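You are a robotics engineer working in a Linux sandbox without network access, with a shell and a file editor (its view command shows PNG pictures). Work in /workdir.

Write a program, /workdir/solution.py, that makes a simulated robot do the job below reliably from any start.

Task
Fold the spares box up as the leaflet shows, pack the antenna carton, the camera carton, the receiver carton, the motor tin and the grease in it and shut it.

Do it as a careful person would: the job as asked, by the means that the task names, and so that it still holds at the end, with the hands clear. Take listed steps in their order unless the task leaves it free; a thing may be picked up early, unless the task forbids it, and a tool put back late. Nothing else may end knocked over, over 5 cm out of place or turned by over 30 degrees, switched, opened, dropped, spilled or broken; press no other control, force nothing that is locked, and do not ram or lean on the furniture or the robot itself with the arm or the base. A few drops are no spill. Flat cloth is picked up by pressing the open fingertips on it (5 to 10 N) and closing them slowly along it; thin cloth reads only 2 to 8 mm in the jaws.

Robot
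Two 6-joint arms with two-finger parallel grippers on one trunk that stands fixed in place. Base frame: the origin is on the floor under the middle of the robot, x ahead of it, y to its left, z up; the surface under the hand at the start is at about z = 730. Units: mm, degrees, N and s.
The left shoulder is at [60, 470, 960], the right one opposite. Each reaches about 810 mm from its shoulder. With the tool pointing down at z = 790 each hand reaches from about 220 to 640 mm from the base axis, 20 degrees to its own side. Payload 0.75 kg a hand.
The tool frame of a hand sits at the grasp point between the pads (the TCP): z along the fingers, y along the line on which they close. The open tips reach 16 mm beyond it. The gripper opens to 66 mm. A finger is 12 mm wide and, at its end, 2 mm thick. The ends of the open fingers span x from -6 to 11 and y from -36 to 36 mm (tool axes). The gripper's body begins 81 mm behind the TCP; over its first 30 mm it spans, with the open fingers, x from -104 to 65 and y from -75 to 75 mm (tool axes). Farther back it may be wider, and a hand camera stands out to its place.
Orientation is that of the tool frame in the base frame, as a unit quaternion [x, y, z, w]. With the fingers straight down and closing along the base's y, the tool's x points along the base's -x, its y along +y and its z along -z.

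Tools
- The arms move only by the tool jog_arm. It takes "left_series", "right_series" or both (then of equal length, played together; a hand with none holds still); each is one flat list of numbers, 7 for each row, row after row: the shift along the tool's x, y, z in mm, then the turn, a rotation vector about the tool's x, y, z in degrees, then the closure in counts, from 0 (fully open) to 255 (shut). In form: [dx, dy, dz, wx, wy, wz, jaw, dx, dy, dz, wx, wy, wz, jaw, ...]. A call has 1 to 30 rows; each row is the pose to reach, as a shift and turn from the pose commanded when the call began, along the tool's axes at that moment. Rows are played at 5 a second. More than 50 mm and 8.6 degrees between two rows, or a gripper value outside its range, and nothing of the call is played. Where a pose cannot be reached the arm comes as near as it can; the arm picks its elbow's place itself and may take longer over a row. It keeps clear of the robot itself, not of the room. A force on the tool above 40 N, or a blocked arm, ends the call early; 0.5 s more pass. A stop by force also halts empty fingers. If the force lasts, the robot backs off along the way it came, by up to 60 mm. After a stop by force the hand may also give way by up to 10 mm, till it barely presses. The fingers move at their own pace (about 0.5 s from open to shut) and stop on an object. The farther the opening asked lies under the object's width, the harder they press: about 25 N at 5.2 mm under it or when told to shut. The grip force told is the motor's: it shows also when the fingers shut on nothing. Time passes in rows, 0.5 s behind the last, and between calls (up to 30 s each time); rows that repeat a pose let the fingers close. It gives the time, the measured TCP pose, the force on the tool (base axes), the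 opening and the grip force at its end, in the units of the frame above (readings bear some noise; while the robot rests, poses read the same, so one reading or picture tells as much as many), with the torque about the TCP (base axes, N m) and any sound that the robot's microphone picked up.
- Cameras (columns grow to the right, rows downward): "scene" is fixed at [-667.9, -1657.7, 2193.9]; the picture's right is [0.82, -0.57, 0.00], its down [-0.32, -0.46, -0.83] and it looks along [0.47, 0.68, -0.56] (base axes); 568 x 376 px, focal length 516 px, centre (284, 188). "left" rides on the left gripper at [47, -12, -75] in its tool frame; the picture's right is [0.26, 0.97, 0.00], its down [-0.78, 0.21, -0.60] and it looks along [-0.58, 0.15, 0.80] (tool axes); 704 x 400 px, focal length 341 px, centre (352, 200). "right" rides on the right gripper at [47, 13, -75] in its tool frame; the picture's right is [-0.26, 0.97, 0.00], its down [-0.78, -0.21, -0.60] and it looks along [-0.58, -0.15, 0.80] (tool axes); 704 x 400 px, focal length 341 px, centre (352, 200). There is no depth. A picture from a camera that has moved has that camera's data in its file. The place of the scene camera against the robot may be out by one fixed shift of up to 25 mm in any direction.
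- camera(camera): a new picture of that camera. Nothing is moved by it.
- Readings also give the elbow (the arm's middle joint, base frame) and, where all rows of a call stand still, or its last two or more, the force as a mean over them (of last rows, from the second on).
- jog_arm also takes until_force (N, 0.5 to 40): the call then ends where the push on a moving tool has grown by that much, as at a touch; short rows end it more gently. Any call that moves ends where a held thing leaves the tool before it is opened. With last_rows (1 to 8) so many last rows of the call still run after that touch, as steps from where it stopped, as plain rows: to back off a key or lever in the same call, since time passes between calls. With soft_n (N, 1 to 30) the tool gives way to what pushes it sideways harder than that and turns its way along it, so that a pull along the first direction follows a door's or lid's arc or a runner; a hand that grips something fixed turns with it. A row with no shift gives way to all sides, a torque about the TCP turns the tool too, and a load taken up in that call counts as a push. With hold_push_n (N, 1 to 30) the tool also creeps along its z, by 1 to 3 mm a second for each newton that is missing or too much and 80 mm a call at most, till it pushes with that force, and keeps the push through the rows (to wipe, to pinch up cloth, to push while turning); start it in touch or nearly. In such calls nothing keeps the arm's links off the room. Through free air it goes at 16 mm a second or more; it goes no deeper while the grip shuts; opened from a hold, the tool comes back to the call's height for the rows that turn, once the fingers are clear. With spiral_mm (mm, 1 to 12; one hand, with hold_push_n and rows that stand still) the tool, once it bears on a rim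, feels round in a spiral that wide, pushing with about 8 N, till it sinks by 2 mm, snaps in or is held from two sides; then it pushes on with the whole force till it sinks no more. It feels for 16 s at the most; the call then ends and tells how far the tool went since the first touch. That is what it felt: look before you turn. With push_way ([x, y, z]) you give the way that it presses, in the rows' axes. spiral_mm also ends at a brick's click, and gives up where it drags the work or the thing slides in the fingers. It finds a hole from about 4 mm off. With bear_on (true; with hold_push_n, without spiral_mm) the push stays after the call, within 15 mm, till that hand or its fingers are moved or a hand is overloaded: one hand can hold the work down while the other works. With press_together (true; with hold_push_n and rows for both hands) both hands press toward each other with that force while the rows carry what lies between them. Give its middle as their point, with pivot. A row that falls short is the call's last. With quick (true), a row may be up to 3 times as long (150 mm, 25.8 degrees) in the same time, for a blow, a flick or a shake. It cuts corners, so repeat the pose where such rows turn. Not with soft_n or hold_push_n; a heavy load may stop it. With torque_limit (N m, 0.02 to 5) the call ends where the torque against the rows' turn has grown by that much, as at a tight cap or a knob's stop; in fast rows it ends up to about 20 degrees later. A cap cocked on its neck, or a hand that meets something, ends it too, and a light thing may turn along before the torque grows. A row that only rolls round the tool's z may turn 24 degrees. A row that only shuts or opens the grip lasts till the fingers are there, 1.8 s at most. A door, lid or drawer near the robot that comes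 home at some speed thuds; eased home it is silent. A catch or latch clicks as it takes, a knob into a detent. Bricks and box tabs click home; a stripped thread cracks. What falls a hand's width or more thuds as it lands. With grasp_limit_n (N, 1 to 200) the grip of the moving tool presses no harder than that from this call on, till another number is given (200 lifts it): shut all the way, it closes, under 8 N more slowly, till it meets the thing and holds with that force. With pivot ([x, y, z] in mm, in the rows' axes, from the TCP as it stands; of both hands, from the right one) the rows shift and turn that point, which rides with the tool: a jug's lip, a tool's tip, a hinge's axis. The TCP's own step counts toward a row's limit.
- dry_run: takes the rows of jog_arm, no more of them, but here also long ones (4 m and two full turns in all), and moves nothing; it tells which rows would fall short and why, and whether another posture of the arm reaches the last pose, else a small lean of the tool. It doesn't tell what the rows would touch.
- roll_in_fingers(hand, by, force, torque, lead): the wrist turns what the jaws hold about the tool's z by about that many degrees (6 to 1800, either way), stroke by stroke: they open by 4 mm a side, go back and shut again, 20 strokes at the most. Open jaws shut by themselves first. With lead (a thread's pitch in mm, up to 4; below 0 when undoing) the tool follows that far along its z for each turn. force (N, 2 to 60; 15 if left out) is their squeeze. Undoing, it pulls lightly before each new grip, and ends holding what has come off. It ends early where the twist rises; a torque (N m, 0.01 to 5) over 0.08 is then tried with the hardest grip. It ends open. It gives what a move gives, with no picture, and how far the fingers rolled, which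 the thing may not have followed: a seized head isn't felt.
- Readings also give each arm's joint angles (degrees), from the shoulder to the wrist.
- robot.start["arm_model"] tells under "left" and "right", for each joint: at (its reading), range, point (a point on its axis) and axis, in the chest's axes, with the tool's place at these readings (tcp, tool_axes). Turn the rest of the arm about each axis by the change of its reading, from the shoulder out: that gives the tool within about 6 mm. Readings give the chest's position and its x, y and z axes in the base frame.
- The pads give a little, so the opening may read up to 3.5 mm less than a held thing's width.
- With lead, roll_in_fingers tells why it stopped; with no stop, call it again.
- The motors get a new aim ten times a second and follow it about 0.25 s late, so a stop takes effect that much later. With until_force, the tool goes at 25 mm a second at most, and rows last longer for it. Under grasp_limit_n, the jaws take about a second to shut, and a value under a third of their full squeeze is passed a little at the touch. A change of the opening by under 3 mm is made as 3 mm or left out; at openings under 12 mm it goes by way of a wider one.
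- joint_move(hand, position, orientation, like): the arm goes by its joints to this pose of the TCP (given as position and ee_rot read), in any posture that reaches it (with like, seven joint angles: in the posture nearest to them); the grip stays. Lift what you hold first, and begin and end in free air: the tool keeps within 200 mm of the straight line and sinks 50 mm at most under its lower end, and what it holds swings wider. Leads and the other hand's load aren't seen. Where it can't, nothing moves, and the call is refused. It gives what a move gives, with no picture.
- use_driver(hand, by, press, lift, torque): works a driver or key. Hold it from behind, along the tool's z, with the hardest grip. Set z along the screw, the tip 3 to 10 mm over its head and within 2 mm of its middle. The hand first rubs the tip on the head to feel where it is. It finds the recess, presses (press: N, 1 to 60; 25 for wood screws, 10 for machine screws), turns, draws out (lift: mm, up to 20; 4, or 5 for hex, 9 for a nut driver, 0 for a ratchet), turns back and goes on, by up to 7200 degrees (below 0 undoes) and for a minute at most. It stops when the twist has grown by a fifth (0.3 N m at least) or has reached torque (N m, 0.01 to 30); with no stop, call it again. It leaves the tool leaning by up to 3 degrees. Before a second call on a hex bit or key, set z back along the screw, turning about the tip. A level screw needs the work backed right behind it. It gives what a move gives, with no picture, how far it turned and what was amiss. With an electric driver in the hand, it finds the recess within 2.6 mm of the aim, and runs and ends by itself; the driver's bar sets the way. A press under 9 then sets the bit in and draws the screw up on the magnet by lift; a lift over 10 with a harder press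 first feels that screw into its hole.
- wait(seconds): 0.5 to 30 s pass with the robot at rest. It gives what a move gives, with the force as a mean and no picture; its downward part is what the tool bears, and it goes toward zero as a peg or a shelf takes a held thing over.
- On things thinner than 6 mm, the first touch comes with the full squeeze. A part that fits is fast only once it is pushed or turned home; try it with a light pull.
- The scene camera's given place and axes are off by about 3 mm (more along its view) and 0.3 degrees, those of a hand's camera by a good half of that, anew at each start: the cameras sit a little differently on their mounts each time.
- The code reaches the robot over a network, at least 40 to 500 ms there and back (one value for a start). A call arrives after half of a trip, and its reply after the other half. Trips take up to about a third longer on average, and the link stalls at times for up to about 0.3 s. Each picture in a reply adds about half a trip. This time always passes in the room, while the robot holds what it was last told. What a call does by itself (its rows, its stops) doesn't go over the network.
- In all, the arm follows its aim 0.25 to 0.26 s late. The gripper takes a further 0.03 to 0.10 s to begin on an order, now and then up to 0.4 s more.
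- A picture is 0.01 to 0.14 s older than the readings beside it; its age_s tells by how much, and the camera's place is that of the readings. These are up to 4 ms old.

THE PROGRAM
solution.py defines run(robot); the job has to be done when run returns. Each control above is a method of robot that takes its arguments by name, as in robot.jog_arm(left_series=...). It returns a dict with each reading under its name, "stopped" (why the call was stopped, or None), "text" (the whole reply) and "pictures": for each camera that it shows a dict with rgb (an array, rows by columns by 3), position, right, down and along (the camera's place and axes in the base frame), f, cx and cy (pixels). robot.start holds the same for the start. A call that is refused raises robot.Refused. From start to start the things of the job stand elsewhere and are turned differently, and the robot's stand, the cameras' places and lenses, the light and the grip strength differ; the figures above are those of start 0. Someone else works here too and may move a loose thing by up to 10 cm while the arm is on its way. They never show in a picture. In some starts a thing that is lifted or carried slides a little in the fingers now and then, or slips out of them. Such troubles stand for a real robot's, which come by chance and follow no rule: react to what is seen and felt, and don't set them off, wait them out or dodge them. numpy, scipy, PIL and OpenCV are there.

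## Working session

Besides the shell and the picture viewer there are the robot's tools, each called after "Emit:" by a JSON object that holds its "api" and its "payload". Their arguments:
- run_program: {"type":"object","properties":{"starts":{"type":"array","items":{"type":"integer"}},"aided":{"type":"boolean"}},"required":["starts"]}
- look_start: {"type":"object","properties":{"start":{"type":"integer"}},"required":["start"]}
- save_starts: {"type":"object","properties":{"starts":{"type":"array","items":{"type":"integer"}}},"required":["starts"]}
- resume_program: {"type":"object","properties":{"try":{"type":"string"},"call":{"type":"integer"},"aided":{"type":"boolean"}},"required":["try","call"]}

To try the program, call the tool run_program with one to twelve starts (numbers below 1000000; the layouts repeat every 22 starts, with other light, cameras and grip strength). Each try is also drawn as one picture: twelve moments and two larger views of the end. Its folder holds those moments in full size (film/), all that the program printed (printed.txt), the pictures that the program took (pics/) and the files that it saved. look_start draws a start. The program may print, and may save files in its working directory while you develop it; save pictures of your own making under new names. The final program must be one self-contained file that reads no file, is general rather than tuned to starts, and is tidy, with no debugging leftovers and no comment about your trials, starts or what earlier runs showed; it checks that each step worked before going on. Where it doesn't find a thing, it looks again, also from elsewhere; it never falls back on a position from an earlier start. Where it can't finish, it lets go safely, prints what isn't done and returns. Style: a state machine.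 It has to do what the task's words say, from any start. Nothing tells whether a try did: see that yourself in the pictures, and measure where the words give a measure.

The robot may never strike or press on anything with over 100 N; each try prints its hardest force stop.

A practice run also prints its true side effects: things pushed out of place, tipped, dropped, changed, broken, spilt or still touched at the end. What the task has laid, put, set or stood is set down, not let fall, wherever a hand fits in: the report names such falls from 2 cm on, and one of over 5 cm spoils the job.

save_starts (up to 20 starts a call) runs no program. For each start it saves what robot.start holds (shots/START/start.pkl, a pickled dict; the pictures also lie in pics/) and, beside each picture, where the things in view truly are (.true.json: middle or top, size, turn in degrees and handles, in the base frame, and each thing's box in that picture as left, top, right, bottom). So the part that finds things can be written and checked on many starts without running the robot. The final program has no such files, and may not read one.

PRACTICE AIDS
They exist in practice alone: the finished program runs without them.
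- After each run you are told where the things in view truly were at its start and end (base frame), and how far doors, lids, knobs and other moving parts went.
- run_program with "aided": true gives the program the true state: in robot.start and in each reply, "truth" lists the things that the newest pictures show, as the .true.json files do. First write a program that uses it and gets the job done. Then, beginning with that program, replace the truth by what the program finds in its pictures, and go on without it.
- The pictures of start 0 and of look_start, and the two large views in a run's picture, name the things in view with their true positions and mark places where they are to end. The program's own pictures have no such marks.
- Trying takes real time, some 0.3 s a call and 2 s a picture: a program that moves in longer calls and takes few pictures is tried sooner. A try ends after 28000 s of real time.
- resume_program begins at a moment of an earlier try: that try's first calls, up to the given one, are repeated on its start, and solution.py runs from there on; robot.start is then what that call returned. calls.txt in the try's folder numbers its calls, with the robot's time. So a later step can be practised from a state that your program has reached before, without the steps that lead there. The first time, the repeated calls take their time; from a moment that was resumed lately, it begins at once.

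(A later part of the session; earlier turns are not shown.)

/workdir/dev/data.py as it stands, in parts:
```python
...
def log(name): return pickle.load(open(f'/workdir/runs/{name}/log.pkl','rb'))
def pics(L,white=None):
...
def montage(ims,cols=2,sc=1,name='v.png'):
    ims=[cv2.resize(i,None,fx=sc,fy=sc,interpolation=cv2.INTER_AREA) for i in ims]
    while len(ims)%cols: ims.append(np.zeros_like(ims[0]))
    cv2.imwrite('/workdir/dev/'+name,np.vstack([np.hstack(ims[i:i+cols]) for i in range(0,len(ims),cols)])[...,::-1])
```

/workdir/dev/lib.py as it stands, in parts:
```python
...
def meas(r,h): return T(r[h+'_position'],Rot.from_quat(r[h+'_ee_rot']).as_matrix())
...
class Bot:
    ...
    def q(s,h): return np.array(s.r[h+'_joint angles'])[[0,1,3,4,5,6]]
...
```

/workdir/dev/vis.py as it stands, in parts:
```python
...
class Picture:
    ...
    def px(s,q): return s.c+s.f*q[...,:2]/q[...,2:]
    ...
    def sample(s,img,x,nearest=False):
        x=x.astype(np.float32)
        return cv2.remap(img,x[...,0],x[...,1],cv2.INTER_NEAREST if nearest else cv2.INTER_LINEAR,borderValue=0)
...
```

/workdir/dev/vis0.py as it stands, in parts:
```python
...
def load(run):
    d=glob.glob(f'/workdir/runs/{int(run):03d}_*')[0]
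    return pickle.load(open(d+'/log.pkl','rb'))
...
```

```bash
cd /workdir/runs; for n in 045 046; do echo "## $n"; sed -n '4,$p' ${n}_start6/solution.py | grep -v '^    try:\|finally'; done | cut -c1-260; for n in 024 025 030 037 038 039 040 047 049 050; do echo "#### $n"; cut -c1-170 ${n}_start6/printed.txt | head -42; done | head -230; cat ../dev/clear.py
```

```text
## 045
    b=Mover(robot,('041_start6',343))
        F=b.box()@T(R=Rz(-90))
        hold(b,'right',F,0,-18,N=16,lean=30)
        B=b.box()
        squeeze_ear(b,'left',B,1,dbg=2)
        squeeze_ear(b,'left',B,-1)
        F=b.box()@T(R=Rz(-90))
        h='left'; G=hinge(F,h,0,62)
        b.play(turn=8,left=rest('left'))
        pull_back(b,h,G,fl0=62,fl1=55,top=50,dbg=3)
## 046
    b=Mover(robot,('045_start6',354))
        b.play(turn=8,left=rest('left'))
        unhold(b,'right'); away(b,'right')
        F=b.box()@T(R=Rz(-90))
        hold(b,'left',F,30,0,N=16,lean=30)
        B=b.box()
        def P(x,y,zz=24,gap=66): return W(B@tip([58+x,-(86-y),zz],Rz(180)@DOWN,(3,-gap/2,16)),gap)
        h='right'
        b.reach(turn=8,**{h:[P(32,22,80),P(32,22,50)]})
        Finger(b,h,B).play([P(28,22),P(8,22),P(-24,22),P(-28,20,gap=40),P(-28,10,gap=16),P(-28,4.5,gap=0),P(-28,4.5,gap=0),P(-28,4.5,gap=0)],0,'squeeze',step=12)
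        b.play(step=12,tag='off',**{h:[P(-28,20,gap=30),P(-28,20,gap=30),P(-28,20,85,gap=30)]})
        away(b,'right'); unhold(b,'left'); away(b,'left')
        F=b.box()@T(R=Rz(-90))
        hold(b,'right',F,0,-8,N=16,lean=26)
        F=b.box()@T(R=Rz(-90))
        h='left'; G=hinge(F,h,0,62)
        pull_back(b,h,G,fl0=62,fl1=55,top=50,dbg=3)
#### 024
   table z -0.1 edge at [-1.0 1.8 0.4]
#61 lift |R e=[-0.3 2.7 3.4] F=[5 -4 2] g=66 box=[335 3 731]@2 RS=51
   r=45.9 a=50
#62 let go |R e=[1.2 -0.5 0.6] F=[7 6 -4] g=66 RS=22
#66 sweep 174 0 |R e=[0.3 -0.3 -0.6] F=[-1 0 -6] g=66
      at [0.1 -39.2 6.6]
#67 sweep 174 2 |R e=[0.9 -2.2 -2.0] F=[-0 -2 -4] g=66 RS=31
      at [0.5 -34.8 14.6]
#68 sweep 174 4 |R e=[1.7 -3.4 -2.0] F=[-1 -4 -6] g=66 RS=43
      at [1.3 -28.8 21.9]
#69 sweep 174 6 |R e=[1.8 -1.9 0.0] F=[-5 -9 2] g=66 RS=59
      at [1.6 -19.0 28.9]
#70 sweep 174 8 |R e=[2.5 -2.7 0.6] F=[-5 -10 3] g=66 RS=72
      at [2.1 -11.1 32.3]
#71 sweep 174 10 |R e=[2.5 -2.4 0.9] F=[-4 -8 2] g=66 RS=87
      at [2.2 -2.1 34.3]
#72 sweep 174 12 |R e=[2.1 1.1 1.0] F=[-4 -6 5] g=60 RS=108
      at [2.0 10.1 33.3]
#73 sweep 174 14 |R e=[0.8 3.5 2.2] F=[-2 -6 5] g=44 RS=126
      at [1.1 21.0 31.2]
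#74 sweep 174 16 |R e=[-0.3 3.4 3.8] F=[1 -2 9] g=26 RS=138 RBE=-5 RFE=-5
      at [-0.1 28.2 27.5]
#75 sweep 174 18 |R e=[-0.2 1.2 5.3] F=[-10 -14 19] g=14 RS=146 RBE=-24 RFE=-24
      at [-0.3 31.0 22.0]
#76 sweep 174 20 |R e=[-0.1 2.0 5.6] F=[-9 -14 21] g=14 RS=161 RBE=-77 RFE=-77
      at [-0.1 35.2 14.1]
#77 sweep 174 22 |R e=[-0.0 1.9 7.5] F=[-10 -15 26] g=14 RBE=-79 RFE=-79
      at [-0.0 35.3 13.7]
#78 back |R e=[0.3 -0.9 -1.4] F=[1 0 -6] g=66 RS=87 RBE=-39 RFE=-39
#79 cam right
#### 025
#82 pinch |R e=[-1.1 -1.0 -1.2] F=[-5 -4 4] g=2 RBE=-41
#83 ear 156 |R e=[-0.3 0.9 -0.8] F=[5 6 -6] g=2 RBE=153 RS=83
#84 back |R e=[0.5 0.1 1.6] F=[-7 -8 1] g=20 box=[334 3 731]@1 RBE=81 RS=84
#85 up |R e=[-0.3 -1.0 -2.4] F=[2 1 -4] g=20
#89 pinch |R e=[-0.5 0.1 -1.4] F=[1 0 6] g=2 box=[334 2 731]@1 RFE=-35
#90 e1.0 |R e=[0.8 0.7 0.1] F=[-3 -5 -0] g=2 RFE=4
#91 e49.0 |R e=[1.5 -0.2 0.1] F=[-3 -5 0] g=2 RFE=51
#92 e97.0 |R e=[1.6 -1.1 -0.5] F=[-1 -4 -0] g=2 RFE=100
#93 e145.0 |R e=[0.7 -1.6 -0.5] F=[5 5 1] g=2 RFE=147
#94 e156 |R e=[-0.5 0.1 -0.0] F=[5 5 -2] g=2 RFE=155
#95 back |R e=[-0.6 0.6 0.5] F=[-3 -7 2] g=20 RFE=82
#96 up |R e=[0.4 0.3 -0.4] F=[-0 0 -5] g=20
#97 cam right
#### 030
#214 pinch |R e=[0.8 -0.1 -0.5] F=[-4 -5 4] g=2 IW=0 WT=-1 FW=43
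#215 crease 0 |R e=[2.3 4.0 5.9] F=[0 2 -1] g=2 IW=4 WT=14
      at [2.4 -35.5 31.6]
#216 crease 4 |R e=[2.4 2.1 3.8] F=[-3 -3 5] g=2 WT=50 FW=29
      at [2.5 -40.5 23.7]
#217 crease 8 |R e=[2.6 1.4 3.8] F=[-1 -4 6] g=2 WT=81 FW=20
      at [2.6 -43.1 17.4]
#218 back |R e=[-3.4 -2.2 -2.1] F=[4 5 -2] g=20 IW=1 WT=40 FW=30
#222 upright 0 |R e=[-0.4 3.3 1.9] F=[-5 -7 3] g=54 IW=3 WT=54 FW=82 RFE=88 LFE=92 RS=82
      at [-0.4 -31.9 57.5]
#223 roll 0 |R e=[-0.4 3.3 0.9] F=[-4 -6 3] g=54 WT=64 IW=7 LFE=95
      at [-0.3 -26.3 50.2]
#224 roll 1 |R e=[-0.6 3.2 -1.5] F=[-2 -4 6] g=54 box=[339 -32 731]@89 WT=78 IW=9 LFE=97 LS=84
      at [-0.6 -22.3 40.5]
#225 roll 2 |R e=[-0.5 0.8 -3.4] F=[-2 -4 5] g=54 WT=89 LFE=93 LS=88
      at [-0.7 -23.0 35.1]
#226 roll 3 |R e=[-0.5 -0.1 -2.6] F=[-4 -6 10] g=51 WT=92 IW=16 FW=80 LFE=90 LS=90
      at [-0.6 -21.2 32.2]
#227 roll 4 |R e=[-0.1 -0.5 -3.7] F=[-3 -5 10] g=48 WT=81 IW=42 FW=82
      at [-0.1 -19.0 26.8]
#228 roll 5 |R e=[-0.2 -0.6 -5.0] F=[-2 -2 6] g=46 WT=83 FW=86 IW=50 RFE=89
      at [-0.3 -17.5 21.3]
#229 roll 6 |R e=[-1.4 -0.9 -5.5] F=[-4 -2 5] g=40 WT=91 FW=88 IW=52
      at [-1.4 -14.8 18.1]
#230 roll 7 |R e=[-1.9 1.1 -4.1] F=[-3 -4 5] g=35 WT=97
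      at [-1.9 -10.8 16.9]
#231 roll 8 |R e=[-2.2 1.5 -2.3] F=[-6 -7 8] g=24 IW=57
      at [-2.3 -3.8 16.5]
#232 roll 9 |R e=[0.9 1.0 0.9] F=[-9 -15 6] g=19 box=[341 -31 731]@90 IW=66 WT=94
      at [0.6 -1.0 17.6]
#233 squeeze |R e=[1.1 2.8 1.8] F=[-5 -8 4] g=17 IW=77 WT=86
#234 open |R e=[0.5 -0.7 -2.7] F=[0 0 -5] g=18 box=[340 -33 731]@89 IW=39 WT=56 FW=53 RFE=86 LFE=83 LS=84
#### 037
#250 lim18 |R e=[0.1 0.2 -1.2] F=[-1 -4 7] g=9 WT=71
      [0.1 -0.3 4.8] 18.6 [89.9, 70.9, 109.2] 
#251 lim12 |R e=[0.1 0.2 -1.2] F=[-1 -2 7] g=9
      [0.1 -0.3 4.8] 12.5 [89.9, 71.0, 109.1] 
#252 lim8 |R e=[0.2 0.2 -1.2] F=[-0 -2 6] g=9
      [0.2 -0.4 4.8] 9.4 [89.9, 71.3, 108.8] 
#253 open |R e=[-2.1 -1.1 -3.6] F=[4 6 -5] g=24 IW=105 WT=74
      [-2.1 -10.1 9.5] 0.0 [89.6, 73.7, 105.0] 
#254 touch |R e=[-2.1 -0.5 -5.1] F=[5 12 -7] g=24 WT=76
      [-2.1 -15.8 8.0] 2.2 [89.7, 75.6, 104.7] 
#255 push |R e=[-2.3 -0.8 -5.0] F=[4 16 -6] g=26
      [-2.3 -17.7 8.1] 5.1 [89.7, 75.6, 104.7] 
#256 push |R e=[-2.9 -2.7 -4.6] F=[4 20 -3] g=26 box=[341 -34 731]@89
      [-2.8 -19.9 8.6] 6.9 [89.7, 75.8, 104.5] 
#257 push |R e=[-3.1 -3.7 -4.9] F=[-1 16 4] g=26 box=[340 -35 731]@89 IW=104
      [-2.9 -21.2 8.3] 7.3 [89.7, 76.5, 103.9] 
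#258 push |R e=[-3.1 -4.0 -5.2] F=[1 17 9] g=27 IW=102 WT=79
      [-2.9 -21.5 8.0] 8.1 [89.6, 78.6, 101.8] 
#259 off |R e=[-1.2 0.8 -2.8] F=[1 1 -5] g=24 WT=80 IW=99
      [-1.3 -8.2 56.3] 0.0 [89.5, 79.7, 99.2] 
#### 038
#260 over |R e=[-0.2 0.0 -2.0] F=[1 0 3] g=0
      [-0.2 6.0 51.0] 23.4 [89.5, 79.7, 99.2] 
#261 press |R e=[-1.0 -0.7 -0.8] F=[-3 -3 12] g=0 !!heard: click, click WT=82 IW=98
      [-1.0 5.3 48.2] 23.2 [89.8, 81.5, 97.5] 003], [0.0, 1.0, 0.0], [-0.0003, 0.0, 1.0]]
heard: click, click
stops so far: 1, the hardest at 40 N
#262 press |R e=[-1.0 -0.6 -1.0] F=[-2 -4 17] g=0 WT=84 IW=96
      [-1.0 5.4 48.0] 23.6 [89.7, 83.6, 95.5] 
#263 press |R e=[-1.0 0.1 -1.6] F=[2 2 22] g=0 WT=88 IW=92
      [-1.0 6.2 47.4] 23.8 [90.6, 87.5, 91.5] 
#264 press |R e=[-1.0 0.1 -1.9] F=[2 1 29] g=0 WT=90 IW=89
      [-1.0 6.2 47.1] 23.5 [90.4, 90.0, 89.0] 
#265 off |R e=[-0.0 0.5 -1.8] F=[0 2 -4] g=0
      [-0.1 6.5 68.2] 23.1 [89.3, 90.8, 88.3] 
#268 x |R e=[-0.1 0.0 -2.9] F=[1 1 -6] g=0 box=[341 -36 731]@89
      [-0.2 5.9 87.1] 23.2 [89.3, 90.8, 88.3] 
#### 039
#274 pinch |L e=[0.9 -0.0 2.9] F=[0 0 4] g=2 box=[344 -36 731]@90
#275 carry |L e=[3.2 -3.6 4.2] F=[4 -6 -4] g=2 box=[294 -5 732]@0
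#276 free |L e=[1.2 -2.8 4.8] F=[0 0 -4] g=36
#280 hold |L e=[3.5 -2.3 1.0] F=[5 -4 22] g=0
   table z 0.1 edge at [1.7 -0.2 -0.1]
#285 lift |R e=[-15.0 16.5 -7.2] F=[12 4 -8] g=66 box=[294 -3 732]@0 RW=65
   r=20.6 a=64
#286 let go |R e=[0.1 -0.4 -4.0] F=[10 4 -5] g=66 RW=33
#289 sweep 172 |R e=[-6.1 1.9 -0.6] F=[-14 -13 18] g=15 box=[295 -3 732]@0 RW=172
#290 back |R e=[-0.8 -1.3 -4.4] F=[0 1 -5] g=64 RW=93
#297 pinch |R e=[-0.8 0.8 -0.3] F=[1 0 6] g=2 box=[298 -4 731]@-2
#298 carry |R e=[0.3 -0.1 0.0] F=[-7 -6 2] g=2 box=[334 -108 732]@87
#299 free |R e=[-0.3 -1.2 -2.8] F=[-0 1 -5] g=36
#301 hold |R e=[0.2 1.2 -1.1] F=[-3 -5 30] g=0 box=[335 -107 732]@87
   table z 0.2 edge at [-0.4 4.6 2.3]
#307 lift |L e=[-11.9 -19.5 7.9] F=[4 -6 -5] g=66 box=[371 -118 732]@97 FLAP=18
   r=33.8 a=81
#308 let go |L e=[1.1 -1.7 3.3] F=[5 -5 -3] g=66
#### 040
#317 pinch |R e=[-0.7 -1.6 0.0] F=[3 2 5] g=2 box=[369 -115 732]@95
#318 carry |R e=[0.5 -1.0 0.1] F=[9 8 -3] g=2 box=[335 -106 732]@87
#319 free |R e=[-0.9 0.2 0.2] F=[2 1 -5] g=36
#322 hold |R e=[0.8 -0.4 -0.9] F=[-4 -7 26] g=0 box=[335 -106 731]@87
#326 sweep 172 0 |L e=[1.4 7.8 -1.4] F=[-3 8 -4] g=0 box=[335 -106 732]@87 FLAP=32
      at [1.0 -35.4 11.4]
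#327 sweep 172 4 |L e=[1.1 -1.2 4.2] F=[-1 4 -4] g=0 FLAP=72
      at [1.2 -16.0 28.0]
#328 sweep 172 8 |L e=[0.8 -2.5 2.8] F=[-2 5 -1] g=0 FLAP=99
      at [1.1 -0.9 31.0]
#329 sweep 172 12 |L e=[1.1 0.2 3.9] F=[-6 14 11] g=0 FLAP=121
      at [1.3 11.0 28.8]
#330 sweep 172 16 |L e=[0.0 0.0 0.0] F=[4 -3 1] g=0 STOPPED stopped in row 4 (left hand): the force on the tool passed its limit a box=[341 -109 732]@87 FLAP=109
      at [14.9 8.9 30.9]
#331 sweep 172 20 |L e=[0.0 0.0 0.0] F=[2 -1 2] g=0 STOPPED stopped in row 7 (left hand): the force on the tool passed its limit a box=[347 -115 732]@86 FLAP=105
      at [25.5 12.3 31.2]
#332 back |L e=[-0.6 0.9 -1.3] F=[-0 -0 -4] g=0 box=[348 -116 732]@86 FLAP=62
Traceback (most recent call last):
  File "solution.py", line 13, in run
    carry(b,'right',T([335,-20,730],Rz(90)),'right')
    ~~~~~^^^^^^^^^^^^^^^^^^^^^^^^^^^^^^^^^^^^^^^^^^^
  File "/workdir/dev/ops2.py", line 168, in carry
    b.reach(turn=8,**{h:[W(UPZ(F@L,60),36),UPZ(F@L,25)]})
    ~~~~~~~^^^^^^^^^^^^^^^^^^^^^^^^^^^^^^^^^^^^^^^^^^^^^^
  File "/workdir/dev/mot.py", line 83, in reach
    r=s.play(free=True,**kw,**ways)
  File "/workdir/dev/mot.py", line 47, in play
    r=s.rows(paths,tag=tag,**opts)
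  File "/workdir/dev/lib.py", line 60, in rows
    r=s.call('jog_arm',**args,**kw)
  File "/workdir/dev/lib.py", line 32, in call
    r=getattr(s.robot,kind)(**kw); s.n+=1
Refused: row 1 steps farther than a row can; nothing moved
#### 047
#358 squeeze |L e=[2.6 1.1 -4.5] F=[14 -15 -0] g=6 box=[334 -30 731]@86 RBE=172 RS=91
#359 off |L e=[-2.4 0.4 -4.2] F=[-0 -0 -4] g=30 RBE=95
#363 pinch |L e=[3.5 1.7 -0.2] F=[-2 4 3] g=2 box=[334 -30 731]@85
#364 pull 0 |L e=[2.5 -0.6 2.7] F=[1 -4 -8] g=2 FLAP=57 LID=6
      at [2.6 -158.4 50.6]
#365 pull 3 |L e=[-0.2 -2.8 1.9] F=[-1 -4 -8] g=2 box=[334 -30 731]@86 FLAP=55 LID=8
      at [0.1 -142.8 83.0]
#366 pull 6 |L e=[-1.6 -4.7 2.5] F=[-5 0 -5] g=2 FLAP=52 BW=34
      at [-1.1 -120.3 113.2]
#367 pull 9 |L e=[-3.6 -4.6 0.8] F=[-4 3 -9] g=2 box=[334 -30 732]@86 FLAP=50 BW=47
      at [-3.0 -94.2 136.0]
#368 back |L e=[0.2 1.8 1.3] F=[1 0 -4] g=24 box=[334 -30 731]@86 FLAP=62 BW=16
#### 049
#424 stop |R e=[-0.0 -0.3 0.2] F=[-4 -4 3] g=0
#427 pinch |L e=[2.8 -0.0 -0.5] F=[-2 4 2] g=2 box=[333 -34 731]@86
#428 pull 0 |L e=[3.8 2.7 1.4] F=[-1 -1 -5] g=2 box=[336 -31 736]@86 tilt=4 LID=4
      at [3.7 -160.6 53.3]
#429 pull 3 |L e=[4.8 5.0 2.4] F=[-5 6 0] g=2 box=[338 -30 740]@86 tilt=6 LID=9
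      at [4.6 -146.7 90.9]
#430 pull 6 |L e=[5.6 5.3 2.9] F=[-4 9 1] g=2 box=[339 -31 739]@85 tilt=6 FLAP=58 LID=14
      at [5.3 -122.1 123.1]
#431 pull 9 |L e=[3.1 2.3 4.9] F=[-6 11 0] g=2 box=[339 -32 738]@85 tilt=5 FLAP=53
      at [3.0 -87.0 149.9]
#432 back |L e=[0.1 -0.7 0.2] F=[-0 -0 -5] g=24 box=[333 -31 731]@86 FLAP=61 LID=0
#435 sweep 0 |L e=[1.3 1.3 -0.2] F=[0 2 -5] g=0 box=[333 -30 734]@86 tilt=2 LID=10
      at [1.2 -92.7 111.6]
#436 sweep 3 |L e=[-0.4 0.4 -1.3] F=[-5 5 0] g=0
      at [-0.4 -25.9 140.3]
#437 sweep 6 |L e=[-1.9 1.1 -2.6] F=[-5 8 1] g=0 box=[333 -32 732]@86 LID=19
      at [-2.1 29.6 136.1]
#438 sweep 9 |L e=[1.0 1.7 -4.6] F=[-4 9 2] g=0 box=[333 -32 731]@86 LID=43 BW=91
      at [0.8 62.3 114.8]
#439 sweep 12 |L e=[1.0 2.5 -5.6] F=[-4 8 2] g=0 box=[333 -32 732]@86 LID=56
      at [0.8 75.9 98.5]
#### 050
#436 sweep 0 |L e=[1.8 0.6 1.6] F=[0 1 -4] g=0 box=[333 -31 733]@86 tilt=2 LID=10
      at [1.8 -92.6 112.6]
#437 sweep 3 |L e=[-0.1 -0.3 0.2] F=[-5 4 2] g=0 box=[333 -29 737]@86 tilt=5
      at [-0.1 -31.5 140.2]
#438 sweep 6 |L e=[-0.8 -1.6 0.4] F=[-5 6 2] g=30 box=[332 -32 731]@87 BW=89
      at [-0.6 -13.1 101.9]
#439 sweep 9 |L e=[-1.6 -0.7 0.3] F=[1 1 3] g=64 box=[332 -32 732]@87 LID=16 BW=91
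      at [-1.3 -26.4 44.4]
#440 sweep 12 |L e=[1.2 1.7 -3.6] F=[-4 8 4] g=64 box=[332 -32 732]@86 LID=46
      at [0.8 -5.7 29.6]
#441 clamp 0 |L e=[-1.5 -1.0 -4.6] F=[3 4 -4] g=62 box=[332 -34 731]@87 LID=57
      at [-1.7 -1.1 28.0]
#442 clamp 2 |L e=[-2.3 -0.9 -3.4] F=[2 5 -0] g=60 LID=66
      at [-2.5 -0.5 29.5]
#443 to flap |R e=[-0.6 -0.3 0.1] F=[1 -0 -5] g=0 |L e=[-5.8 -3.6 -2.5] F=[-2 3 -0] g=60 box=[328 -37 731]@87
#444 push flap |R e=[3.3 -1.6 0.1] F=[-3 -10 3] g=0 |L e=[-5.4 -4.2 -1.9] F=[2 7 -1] g=60 box=[329 -41 731]@88 FLAP=133 LID=71 BW=84 LBE=90 RBE=90
import numpy as np
from kin import *
def boxpts(lo,hi,s=6):
    ax=[np.linspace(l,h,max(2,int((h-l)/s)+1)) for l,h in zip(lo,hi)]
    P=np.stack(np.meshgrid(*ax,indexing='ij'),-1).reshape(-1,3)
    return P[((P==lo)|(P==hi)).any(1)]
def handpts(h,gap):
    P=[]
    for z in np.r_[np.arange(17,-48,-3.),-55,-62,-70]:
        t=min(1,(17-z)/64)
        for s in (1,-1):
            Q=boxpts(np.array([-2-25*t,gap/2+5*t,z]),np.array([9+22*t,gap/2+2+24*t,z]),4); Q[:,1]*=s; P.append(Q)
    c=-12 if h=='left' else 12
    for lo,hi in (([-23,-77,-98],[25,77,-72]),([-104,-22,-145],[-55,22,-95]),([47,c-18,-90],[66,c+18,-67]),([-35,-35,-210],[35,35,-98])):
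        P.append(boxpts(np.array(lo,float),np.array(hi,float)))
    return np.vstack(P)
def gapbetween(A,B):
    from scipy.spatial import cKDTree
    d,i=cKDTree(A).query(B); k=d.argmin(); return d[k],B[k]
```

```bash
cd /workdir; cat > /tmp/l.py <<'E'
import sys,json,glob; sys.path.insert(0,'/workdir/dev')
from kin import *
for s in range(22):
    th={}
    for f in glob.glob(f'/workdir/shots/{s}/pics/*.true.json'):
        j=json.load(open(f)); j=j if isinstance(j,list) else j.get('things',j)
        for t in j: th[t['name']]=t
    out=f'{s:2d}'
    for n in ('spares box','antenna carton','motor tin','grease','camera carton','receiver carton'):
        t=th.get(n)
        if not t: out+=f' {n[:3]}:?'; continue
        c=t['centre']; d=min(np.hypot(c[0]-60,c[1]-470),np.hypot(c[0]-60,c[1]+470))
        out+=f' {n[:3]}({c[0]:.0f},{c[1]:.0f})'+(f'@{t["yaw"]:.0f}' if 'yaw' in t and n[0] in 'sacr' else '')+(f'd{d:.0f}' if d>540 else '')
    for n,t in th.items():
        if 'tray' in n and 'centre' in t: out+=f' tray({t["centre"][0]:.0f},{t["centre"][1]:.0f})@{t.get("yaw")}'
    print(out)
print({n:(t.get('size'),t.get('centre',t.get('top'))) for n,t in th.items() if 'spares' not in n})
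E
python /tmp/l.py
```

```text
 0 spa(375,87)@-68 ant(629,-168)@-55d644 mot(317,-136) gre(564,-16)d678 cam(567,302)@47 rec(573,422)@50
 1 spa(293,72)@-59 ant(404,-128)@-110 mot(661,-160)d676 gre(571,-145)d606 cam(483,309)@24 rec(289,344)@-109
 2 spa(308,96)@-74 ant(294,-204)@119 mot(467,-123) gre(375,-107) cam(503,334)@-23 rec(572,224)@-26d568
 3 spa(361,155)@-76 ant(514,-11)@19d646 mot(381,-151) gre(493,-242) cam(337,360)@-125 rec(411,456)@-151
 4 spa(306,45)@-102 ant(436,-210)@95 mot(348,-220) gre(535,-132)d583 cam(386,413)@-13 rec(518,201)@29
 5 spa(417,112)@-60 ant(642,-197)@116d643 mot(298,-187) gre(492,-212) cam(402,332)@97 rec(536,363)@94
 6 spa(322,60)@-90 ant(547,-234)@53d541 mot(316,-153) gre(427,-118) cam(442,286)@54 rec(334,242)@167
 7 spa(313,99)@-117 ant(521,-192)@-143 mot(312,-108) gre(410,-196) cam(528,261)@-156 rec(356,348)@70
 8 spa(304,112)@-109 ant(350,-247)@80 mot(405,-130) gre(418,-203) cam(339,300)@-122 rec(470,269)@-137
 9 spa(341,108)@-65 ant(532,-78)@34d614 mot(389,-97) gre(440,-240) cam(348,329)@-67 rec(426,341)@-27
10 spa(303,109)@-120 ant(401,-105)@174 mot(377,-277) gre(373,-159) cam(307,357)@-132 rec(489,314)@-126
11 spa(328,70)@-118 ant(584,-138)@-13d620 mot(308,-131) gre(401,-167) cam(509,265)@-26 rec(387,317)@-142
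12 spa(315,42)@-67 ant(488,-126)@122d549 mot(383,-234) gre(564,-152)d596 cam(452,325)@91 rec(401,259)@17
13 spa(369,60)@-78 ant(406,-144)@-11 mot(581,-152)d610 gre(481,-224) cam(626,300)@-178d591 rec(427,270)@29
14 spa(269,57)@-116 ant(449,-204)@-82 mot(250,-190) gre(546,-160)d576 cam(434,212)@83 rec(527,282)@-81
15 spa(301,21)@-60 ant(526,-73)@100d612 mot(240,-202) gre(399,-176) cam(290,277)@-93 rec(543,234)@-56
16 spa(317,111)@-63 ant(315,-122)@173 mot(468,-199) gre(419,-50)d553 cam(395,365)@-137 rec(579,342)@-69
17 spa(323,7)@-64 ant(512,-113)@-71d576 mot(466,-237) gre(598,-232)d588 cam(566,207)@159d570 rec(354,393)@-93
18 spa(316,154)@-86 ant(452,-204)@-176 mot(564,-41)d662 gre(385,-56) cam(270,346)@-121 rec(507,327)@-60
19 spa(326,54)@-91 ant(598,-90)@-66d659 mot(402,-124) gre(403,-221) cam(560,242)@8d550 rec(599,350)@-111d552
20 spa(334,172)@-101 ant(447,-136)@-61 mot(422,-36)d565 gre(564,24)d673 cam(430,358)@39 rec(442,437)@-97
21 spa(351,19)@-54 ant(472,-127)@12 mot(423,-209) gre(557,-120)d608 cam(559,357)@-95 rec(359,266)@121
{'antenna carton': ([92.0, 24.0, 20.0], [472.0, -127.0, 740.0]), 'camera carton': ([46.0, 38.0, 21.0], [559.0, 357.0, 740.0]), 'receiver carton': ([56.0, 34.0, 18.0], [359.0, 266.0, 739.0]), 'motor tin': ([46.0, 46.0, 22.0], [423.0, -209.0, 741.0]), 'grease': ([36.0, 36.0, 20.0], [557.0, -120.0, 740.0])}
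```

View /workdir/start0/pics/000_scene.png

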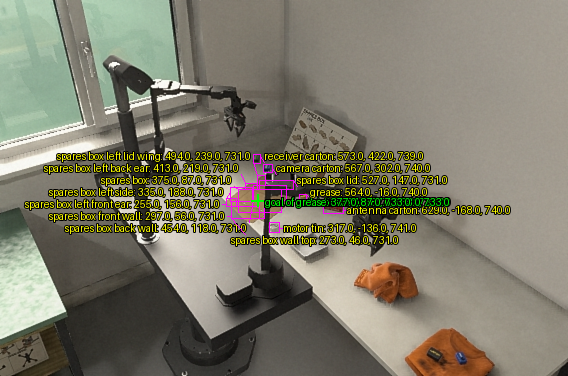

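```bash
cd /workdir/dev; cat > /tmp/lag.py <<'E'
import sys; sys.path.insert(0,'/workdir/dev')
from data import *
np.set_printoptions(precision=2,suppress=True,linewidth=200)
def tau(h,q):
    M,Fr=fk(h,q,True); s=-1 if h=='left' else 1
    ax=[s*Fr[0][:3,2],Fr[1][:3,1],Fr[2][:3,1],s*Fr[3][:3,0],Fr[4][:3,1],s*Fr[5][:3,0]]
    coms=[(1,0.79,ap(Fr[1],[20,0,206])),(2,0.32,ap(Fr[2],[105,0,0])),(3,0.41,ap(Fr[3],[-50,0,0])),(4,0.115,ap(Fr[4],[47,0,10])),(5,0.75,ap(M,[-12,0,-85]))]
    return np.array([sum(m*9.81*np.cross(cc-Fr[j][:3,3],[0,0,-1])@ax[j]/1000 for jj,m,cc in coms if jj>=j) for j in range(6)])
ALL=[]
for s in (0,3,8,11,17,19):
    L=log(f'053_start{s}')
    for h in ('left','right'):
        D=[]; prev=None
        for e in L:
            q0=np.array(e['last'][h+'_joint angles'])[[0,1,3,4,5,6]]; q=ik(h,meas(e['last'],h),q0); qc=ik(h,e['cmd'][h],q0)
            if prev is not None and e['kind']=='jog' and np.abs(q-prev).max()>1: D.append((q-qc,q-prev,tau(h,q)))
            prev=q
        lag,dq,ta=map(np.array,zip(*D)); out=''; ALL.append((lag,dq,ta))
        for j in range(6):
            ok=np.abs(dq[:,j])>1
            if ok.sum()<4: out+=' |'; continue
            X=np.c_[np.ones(len(dq)),-np.sign(dq[:,j])][ok]; x=np.linalg.lstsq(X,lag[ok,j],rcond=None)[0]
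            out+=f' |{x[0]:5.2f} {x[1]:5.2f} ±{np.std(lag[ok,j]-X@x):.2f}'
        print(s,h[0],out)
lag,dq,ta=[np.vstack(x) for x in zip(*ALL)]
for j in range(6):
    ok=np.abs(dq[:,j])>1; sg=-np.sign(dq[:,j])
    X=np.c_[np.ones(len(dq)),sg,ta[:,j],sg*np.abs(ta[:,j])][ok]; x=np.linalg.lstsq(X,lag[ok,j],rcond=None)[0]
    print(j,x,np.std(lag[ok,j]-X@x),np.percentile(ta[:,j],[5,95]))
E
python /tmp/lag.py
```

```text
0 l  | 0.08  0.25 ±0.10 | 0.87  0.69 ±0.51 | 0.36  0.48 ±0.41 |-0.12  0.19 ±0.22 | 0.08  0.19 ±0.28 | 0.08  0.24 ±0.34
0 r  | 0.49  0.42 ±0.08 | 1.03  0.74 ±0.34 | 0.34  0.39 ±0.28 |-0.32  0.31 ±0.39 | 0.10  0.22 ±0.23 | 0.22  0.38 ±0.34
3 l  | 0.20  0.22 ±0.10 | 0.77  0.65 ±0.35 | 0.39  0.44 ±0.36 |-0.19  0.11 ±0.25 | 0.04  0.29 ±0.21 | 0.07  0.11 ±0.38
3 r  |-0.12  0.14 ±0.05 | 0.90  0.63 ±0.49 | 0.50  0.38 ±0.39 |-0.24  0.20 ±0.31 | 0.00  0.26 ±0.24 | 0.19  0.18 ±0.28
8 l  | 0.17  0.09 ±0.15 | 0.95  0.62 ±0.53 | 0.23  0.47 ±0.53 |-0.03  0.08 ±0.13 | 0.10  0.29 ±0.36 |-0.02  0.07 ±0.28
8 r  |-0.17 -0.21 ±0.39 | 0.96  0.61 ±0.50 | 0.36  0.62 ±0.63 |-0.20  0.18 ±0.39 | 0.02  0.29 ±0.48 | 0.27  0.15 ±0.49
11 l  |-0.24  0.15 ±0.09 | 1.01  0.65 ±0.57 | 0.38  0.52 ±0.22 | 0.02  0.31 ±0.26 | 0.12  0.28 ±0.20 | 0.00  0.26 ±0.22
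11 r  |-0.25  0.01 ±0.15 | 0.96  0.74 ±0.41 | 0.31  0.41 ±0.27 |-0.07  0.21 ±0.34 | 0.09  0.18 ±0.18 | 0.05  0.17 ±0.39
17 l  |-0.29  0.05 ±0.05 | 0.99  0.57 ±0.50 | 0.43  0.46 ±0.51 | 0.03  0.12 ±0.12 | 0.02  0.28 ±0.28 |-0.01  0.12 ±0.24
17 r  |-0.27 -0.24 ±0.07 | 0.85  0.64 ±0.46 | 0.45  0.48 ±0.47 |-0.18  0.12 ±0.28 | 0.04  0.22 ±0.21 | 0.11  0.14 ±0.40
19 l  |-0.04  0.17 ±0.12 | 0.94  0.57 ±0.35 | 0.36  0.56 ±0.36 |-0.04  0.16 ±0.17 | 0.09  0.34 ±0.23 | 0.05  0.20 ±0.21
19 r  |-0.06  0.21 ±0.01 | 1.13  0.70 ±0.49 | 0.17  0.43 ±0.39 |-0.04  0.20 ±0.31 | 0.09  0.22 ±0.28 | 0.01  0.18 ±0.28
0 [-0.05  0.07  0.    0.  ] 0.2866118828805512 [0. 0.]
1 [-0.51  0.23  0.21  0.07] 0.3165745046840418 [4.63 9.39]
2 [ 0.55 -0.45 -0.06  0.25] 0.4238751807343598 [3.07 4.07]
3 [0.   0.09 0.82 0.45] 0.2945876538078543 [-0.34  0.06]
4 [ 0.01  0.27  0.37 -0.1 ] 0.27953717254030575 [-0.12  0.32]
5 [-0.02  0.16  4.38  0.52] 0.33632856279506795 [-0.01  0.06]
```

```bash
cd /workdir/dev; python - <<'E'
s=open('/tmp/lag.py').read()
s=s.replace("D=[]; prev=None","D=[]; prev=None; synced=False")
s=s.replace("            if prev is not None and e['kind']=='jog' and","            if e['kind']=='jmove' and np.abs(q-prev).max()>1: synced=True\n            if synced and e['kind']=='jog' and")
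s=s.replace("    for h in ('left','right'):\n","    print(L[0]['r']['chest position'],np.array(L[0]['r']['chest axes']).ravel()*57.3)\n    for h in ('left','right'):\n")
open('/tmp/lag.py','w').write(s)
E
python /tmp/lag.py
```

```text
[0.2, -0.1, 959.9] [57.3  -0.02  0.    0.02 57.3   0.    0.    0.   57.3 ]
0 l  | | 0.98  0.73 ±0.47 | 0.44  0.45 ±0.37 |-0.13  0.15 ±0.23 | 0.05  0.16 ±0.28 | 0.10  0.20 ±0.36
0 r  | | 1.08  0.80 ±0.21 | 0.35  0.34 ±0.27 |-0.18  0.32 ±0.30 | 0.13  0.20 ±0.22 | 0.21  0.34 ±0.36
[0.0, 0.0, 959.9] [57.3  0.   0.   0.  57.3  0.   0.   0.  57.3]
3 l  | | 0.86  0.67 ±0.27 | 0.44  0.40 ±0.35 |-0.18  0.10 ±0.27 | 0.03  0.26 ±0.21 | 0.11  0.07 ±0.39
3 r  | | 1.06  0.80 ±0.19 | 0.45  0.43 ±0.31 |-0.35  0.23 ±0.19 | 0.05  0.27 ±0.25 | 0.26  0.21 ±0.25
[-0.1, 0.1, 959.9] [57.3  -0.02  0.    0.02 57.3   0.    0.    0.   57.3 ]
8 l  | | 1.10  0.68 ±0.41 | 0.24  0.46 ±0.57 |-0.03  0.08 ±0.14 | 0.13  0.30 ±0.38 |-0.06  0.09 ±0.27
8 r  | | 1.13  0.69 ±0.34 | 0.38  0.65 ±0.67 |-0.32  0.23 ±0.31 | 0.06  0.33 ±0.50 | 0.38  0.22 ±0.41
[0.1, -0.1, 960.1] [57.3  -0.02  0.    0.02 57.3   0.    0.    0.   57.3 ]
11 l  | | 1.17  0.82 ±0.31 | 0.40  0.50 ±0.23 |-0.08  0.32 ±0.21 | 0.15  0.29 ±0.20 | 0.04  0.26 ±0.23
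11 r  | | 1.12  0.84 ±0.18 | 0.41  0.39 ±0.13 |-0.16  0.27 ±0.26 | 0.07  0.18 ±0.15 | 0.10  0.23 ±0.34
[0.1, 0.0, 960.0] [57.3  -0.02  0.    0.02 57.3   0.    0.    0.   57.3 ]
17 l  | | 1.14  0.71 ±0.30 | 0.48  0.46 ±0.53 | 0.01  0.11 ±0.12 | 0.06  0.30 ±0.28 | 0.03  0.09 ±0.24
17 r  | | 1.00  0.71 ±0.36 | 0.55  0.41 ±0.44 |-0.26  0.15 ±0.24 | 0.04  0.20 ±0.21 | 0.21  0.17 ±0.34
[-0.0, -0.0, 959.9] [57.3  -0.02  0.    0.02 57.3   0.    0.    0.   57.3 ]
19 l  | | 1.02  0.65 ±0.29 | 0.45  0.47 ±0.27 |-0.09  0.16 ±0.15 | 0.05  0.34 ±0.22 | 0.06  0.21 ±0.23
19 r  | | 1.27  0.84 ±0.34 | 0.29  0.40 ±0.33 |-0.16  0.21 ±0.22 | 0.09  0.24 ±0.28 | 0.04  0.17 ±0.27
0 [ 0.33 -0.14  0.    0.  ] 0.22887569557248533 [0. 0.]
1 [-0.09  0.44  0.16  0.04] 0.2342352567367114 [4.96 9.56]
2 [ 0.31 -0.18  0.02  0.17] 0.41499016132842714 [3.06 4.04]
3 [-0.04  0.15  0.68  0.26] 0.2550295285789006 [-0.35  0.02]
4 [ 0.    0.27  0.46 -0.05] 0.2841059439406431 [-0.04  0.32]
5 [0.03 0.19 3.44 0.01] 0.33181446825306554 [-0.01  0.06]
```

```bash
cd /workdir/dev; cat > /tmp/t.py <<'E'
import sys; sys.path.insert(0,'/workdir/dev')
from data import *
ims=[]
for s in (0,3,8,11,17,19):
    L=log(f'053_start{s}'); th=L[-1]['things']
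    print(s,[(n,t.get('centre',t.get('top')),t.get('size'),t.get('yaw')) for n,t in th.items() if 'spares' not in n and 'carton' not in n and n not in('grease','motor tin')])
    if s in (0,8,19):
      out=np.zeros((500,700,3),np.uint8)
      for P in pics(L):
        if P.n not in (0,2,3,5,6): continue
        x,y=np.meshgrid(np.arange(900,-100,-2.),np.arange(700,-700,-2.),indexing='ij'); q=ap(inv(P.cam),np.stack([x,y,0*x+730],-1)); px=P.px(q)
        ok=(P.sample(P.free,px,True)>0)&(q[...,2]>0)&(out.sum(2)==0); out[ok]=P.sample(P.rgb,px)[ok]
      for v in range(-600,700,100): cv2.line(out,((700-v)//2,0),((700-v)//2,8),(255,0,0)); cv2.putText(out,str(v),((700-v)//2-12,20),0,0.35,(255,0,0))
      for v in range(100,900,100): cv2.putText(out,str(v),(0,(900-v)//2+4),0,0.35,(255,0,0))
      ims.append(out)
montage(ims)
E
python /tmp/t.py
```

```text
0 [('race tray', [368.0, -330.0, 742.0], [110.0, 130.0, 24.0], -90.0)]
3 [('race tray', [318.0, -330.0, 742.0], [110.0, 130.0, 24.0], -90.0)]
8 [('race tray', [268.0, -380.0, 742.0], [110.0, 130.0, 24.0], -90.0), ('box leaflet', [711.0, -1.0, 863.0], [420.0, 193.0, 265.0], -89.0)]
11 [('race tray', [318.0, -380.0, 742.0], [110.0, 130.0, 24.0], -90.0), ('box leaflet', [731.0, 148.0, 863.0], [420.0, 193.0, 265.0], -82.0)]
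17 [('race tray', [318.0, -380.0, 742.0], [110.0, 130.0, 24.0], -90.0), ('box leaflet', [752.0, 81.0, 863.0], [420.0, 193.0, 265.0], -86.0)]
19 [('box leaflet', [766.0, 82.0, 863.0], [420.0, 193.0, 265.0], -90.0), ('race tray', [318.0, -380.0, 742.0], [110.0, 130.0, 24.0], -90.0)]
```

View /workdir/dev/v.png

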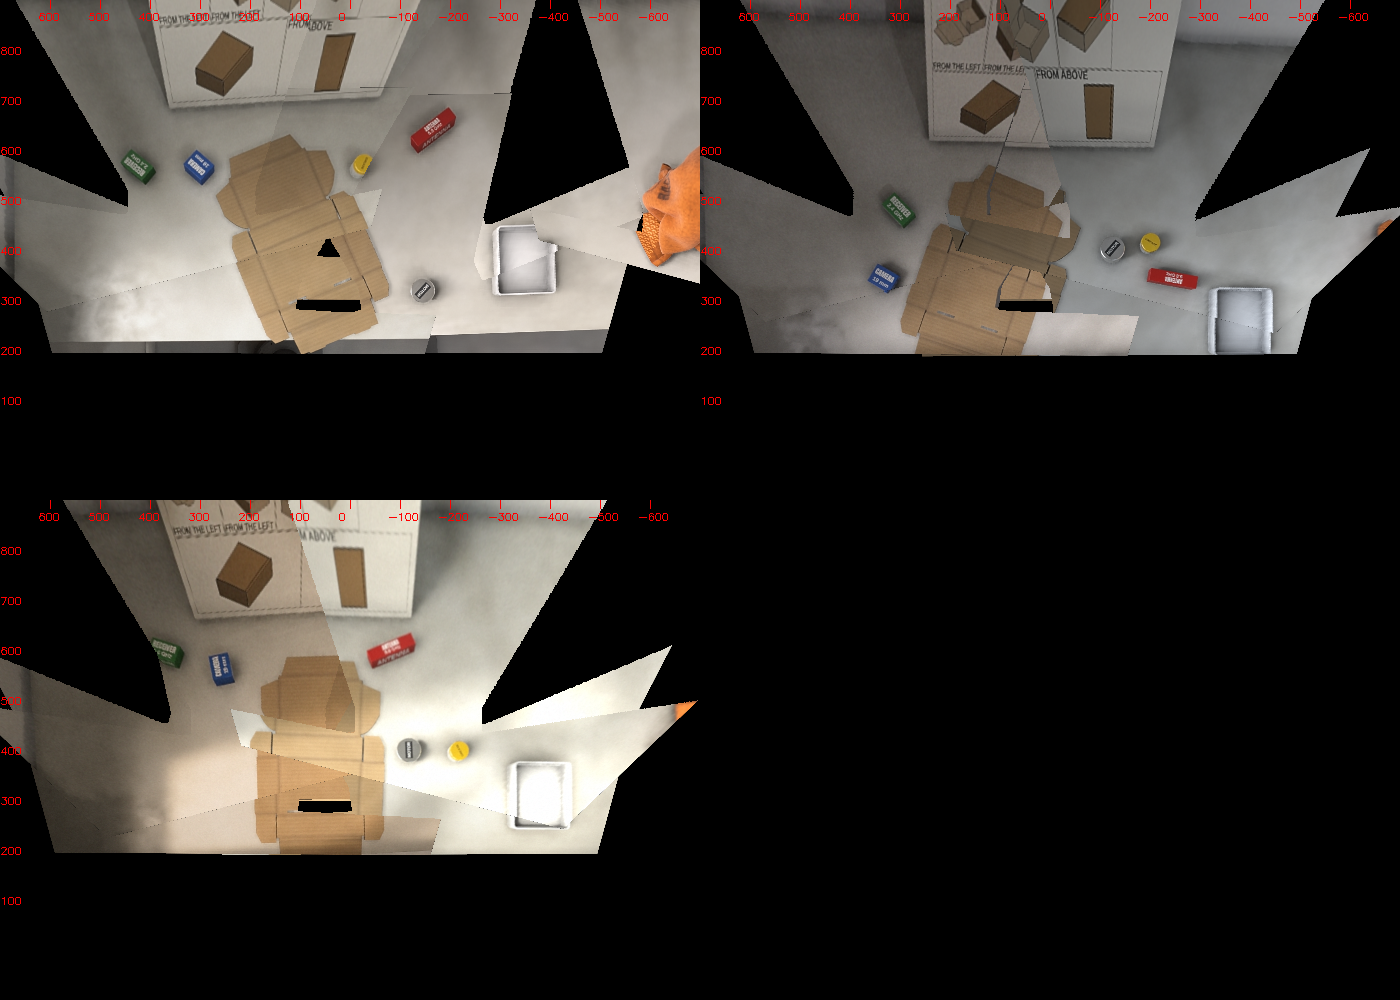

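```bash
cd /workdir/dev
cat > /tmp/c.py <<'E'
import sys,json,glob; sys.path.insert(0,'/workdir/dev')
from data import *
F={(o['s'],o['call'],o['h']):o for o in pickle.load(open('/tmp/fits.pkl','rb'))}
N=('antenna carton','camera carton','receiver carton','grease','motor tin'); col={n:[] for n in N}; tiles={n:[] for n in N}
for s in (0,3,8,11,17,19):
    L=log(f'053_start{s}')
    for P in pics(L):
        o=F.get((s,P.n,P.name))
        if not o: continue
        C=o['M']@inv(o['B'])
        for t in P.e['r'].get('truth') or []:
            if t['name'] not in N: continue
            G=T([*t['centre'][:2],730+t['size'][2]],Rz(t.get('yaw',0)))
            u,v=np.meshgrid(np.arange(-50,50,.7),np.arange(35,-35,-.7)); q=ap(C@G,np.stack([u,v,0*u],-1)); x=P.px(q)
            fr=P.sample(P.free,x,True)>0; ins=(abs(u)<t['size'][0]*.33)&(abs(v)<t['size'][1]*.36)
            if q[...,2].min()<10 or not fr[ins].all(): continue
            w=P.sample(P.warm,x)[ins]; g=P.sample(P.green,x)[ins]; k=np.argsort(np.hypot(w,g))[len(w)//2:]
            col[t['name']].append((np.median(w[k]),np.median(g[k]))); tiles[t['name']].append(P.sample(P.rgb,x))
for n in N: print(n,len(col[n]),np.percentile(col[n],[0,10,50,90,100],axis=0).T.round(2).tolist())
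ims=[]
for n,k in (('motor tin',36),('grease',18),('antenna carton',9),('camera carton',9),('receiver carton',9)):
    ims+=[tiles[n][int(i)] for i in np.linspace(0,len(tiles[n])-1,k)]
montage(ims,9)
for s in range(22):
    for f in glob.glob(f'/workdir/shots/{s}/pics/*.true.json'):
        j=json.load(open(f)); j=j if isinstance(j,list) else j.get('things',j)
        for t in j:
            if 'leaflet' in t['name'] or 'tray' in t['name']: print(s,t['name'],t.get('centre',t.get('top')),end='; ')
E
python /tmp/c.py
```

```text
antenna carton 39 [[0.13, 0.84, 1.18, 1.52, 1.79], [-0.71, -0.65, -0.53, -0.39, -0.1]]
camera carton 31 [[-1.04, -0.86, -0.63, -0.39, -0.32], [-0.09, -0.08, -0.07, -0.06, -0.05]]
receiver carton 22 [[-0.07, -0.07, -0.05, -0.03, -0.01], [0.12, 0.15, 0.22, 0.3, 0.35]]
grease 37 [[0.69, 0.89, 1.46, 1.56, 1.68], [0.2, 0.32, 0.54, 0.6, 0.65]]
motor tin 27 [[-0.08, -0.08, -0.05, -0.0, 0.11], [-0.04, -0.01, -0.01, 0.0, 0.01]]
```

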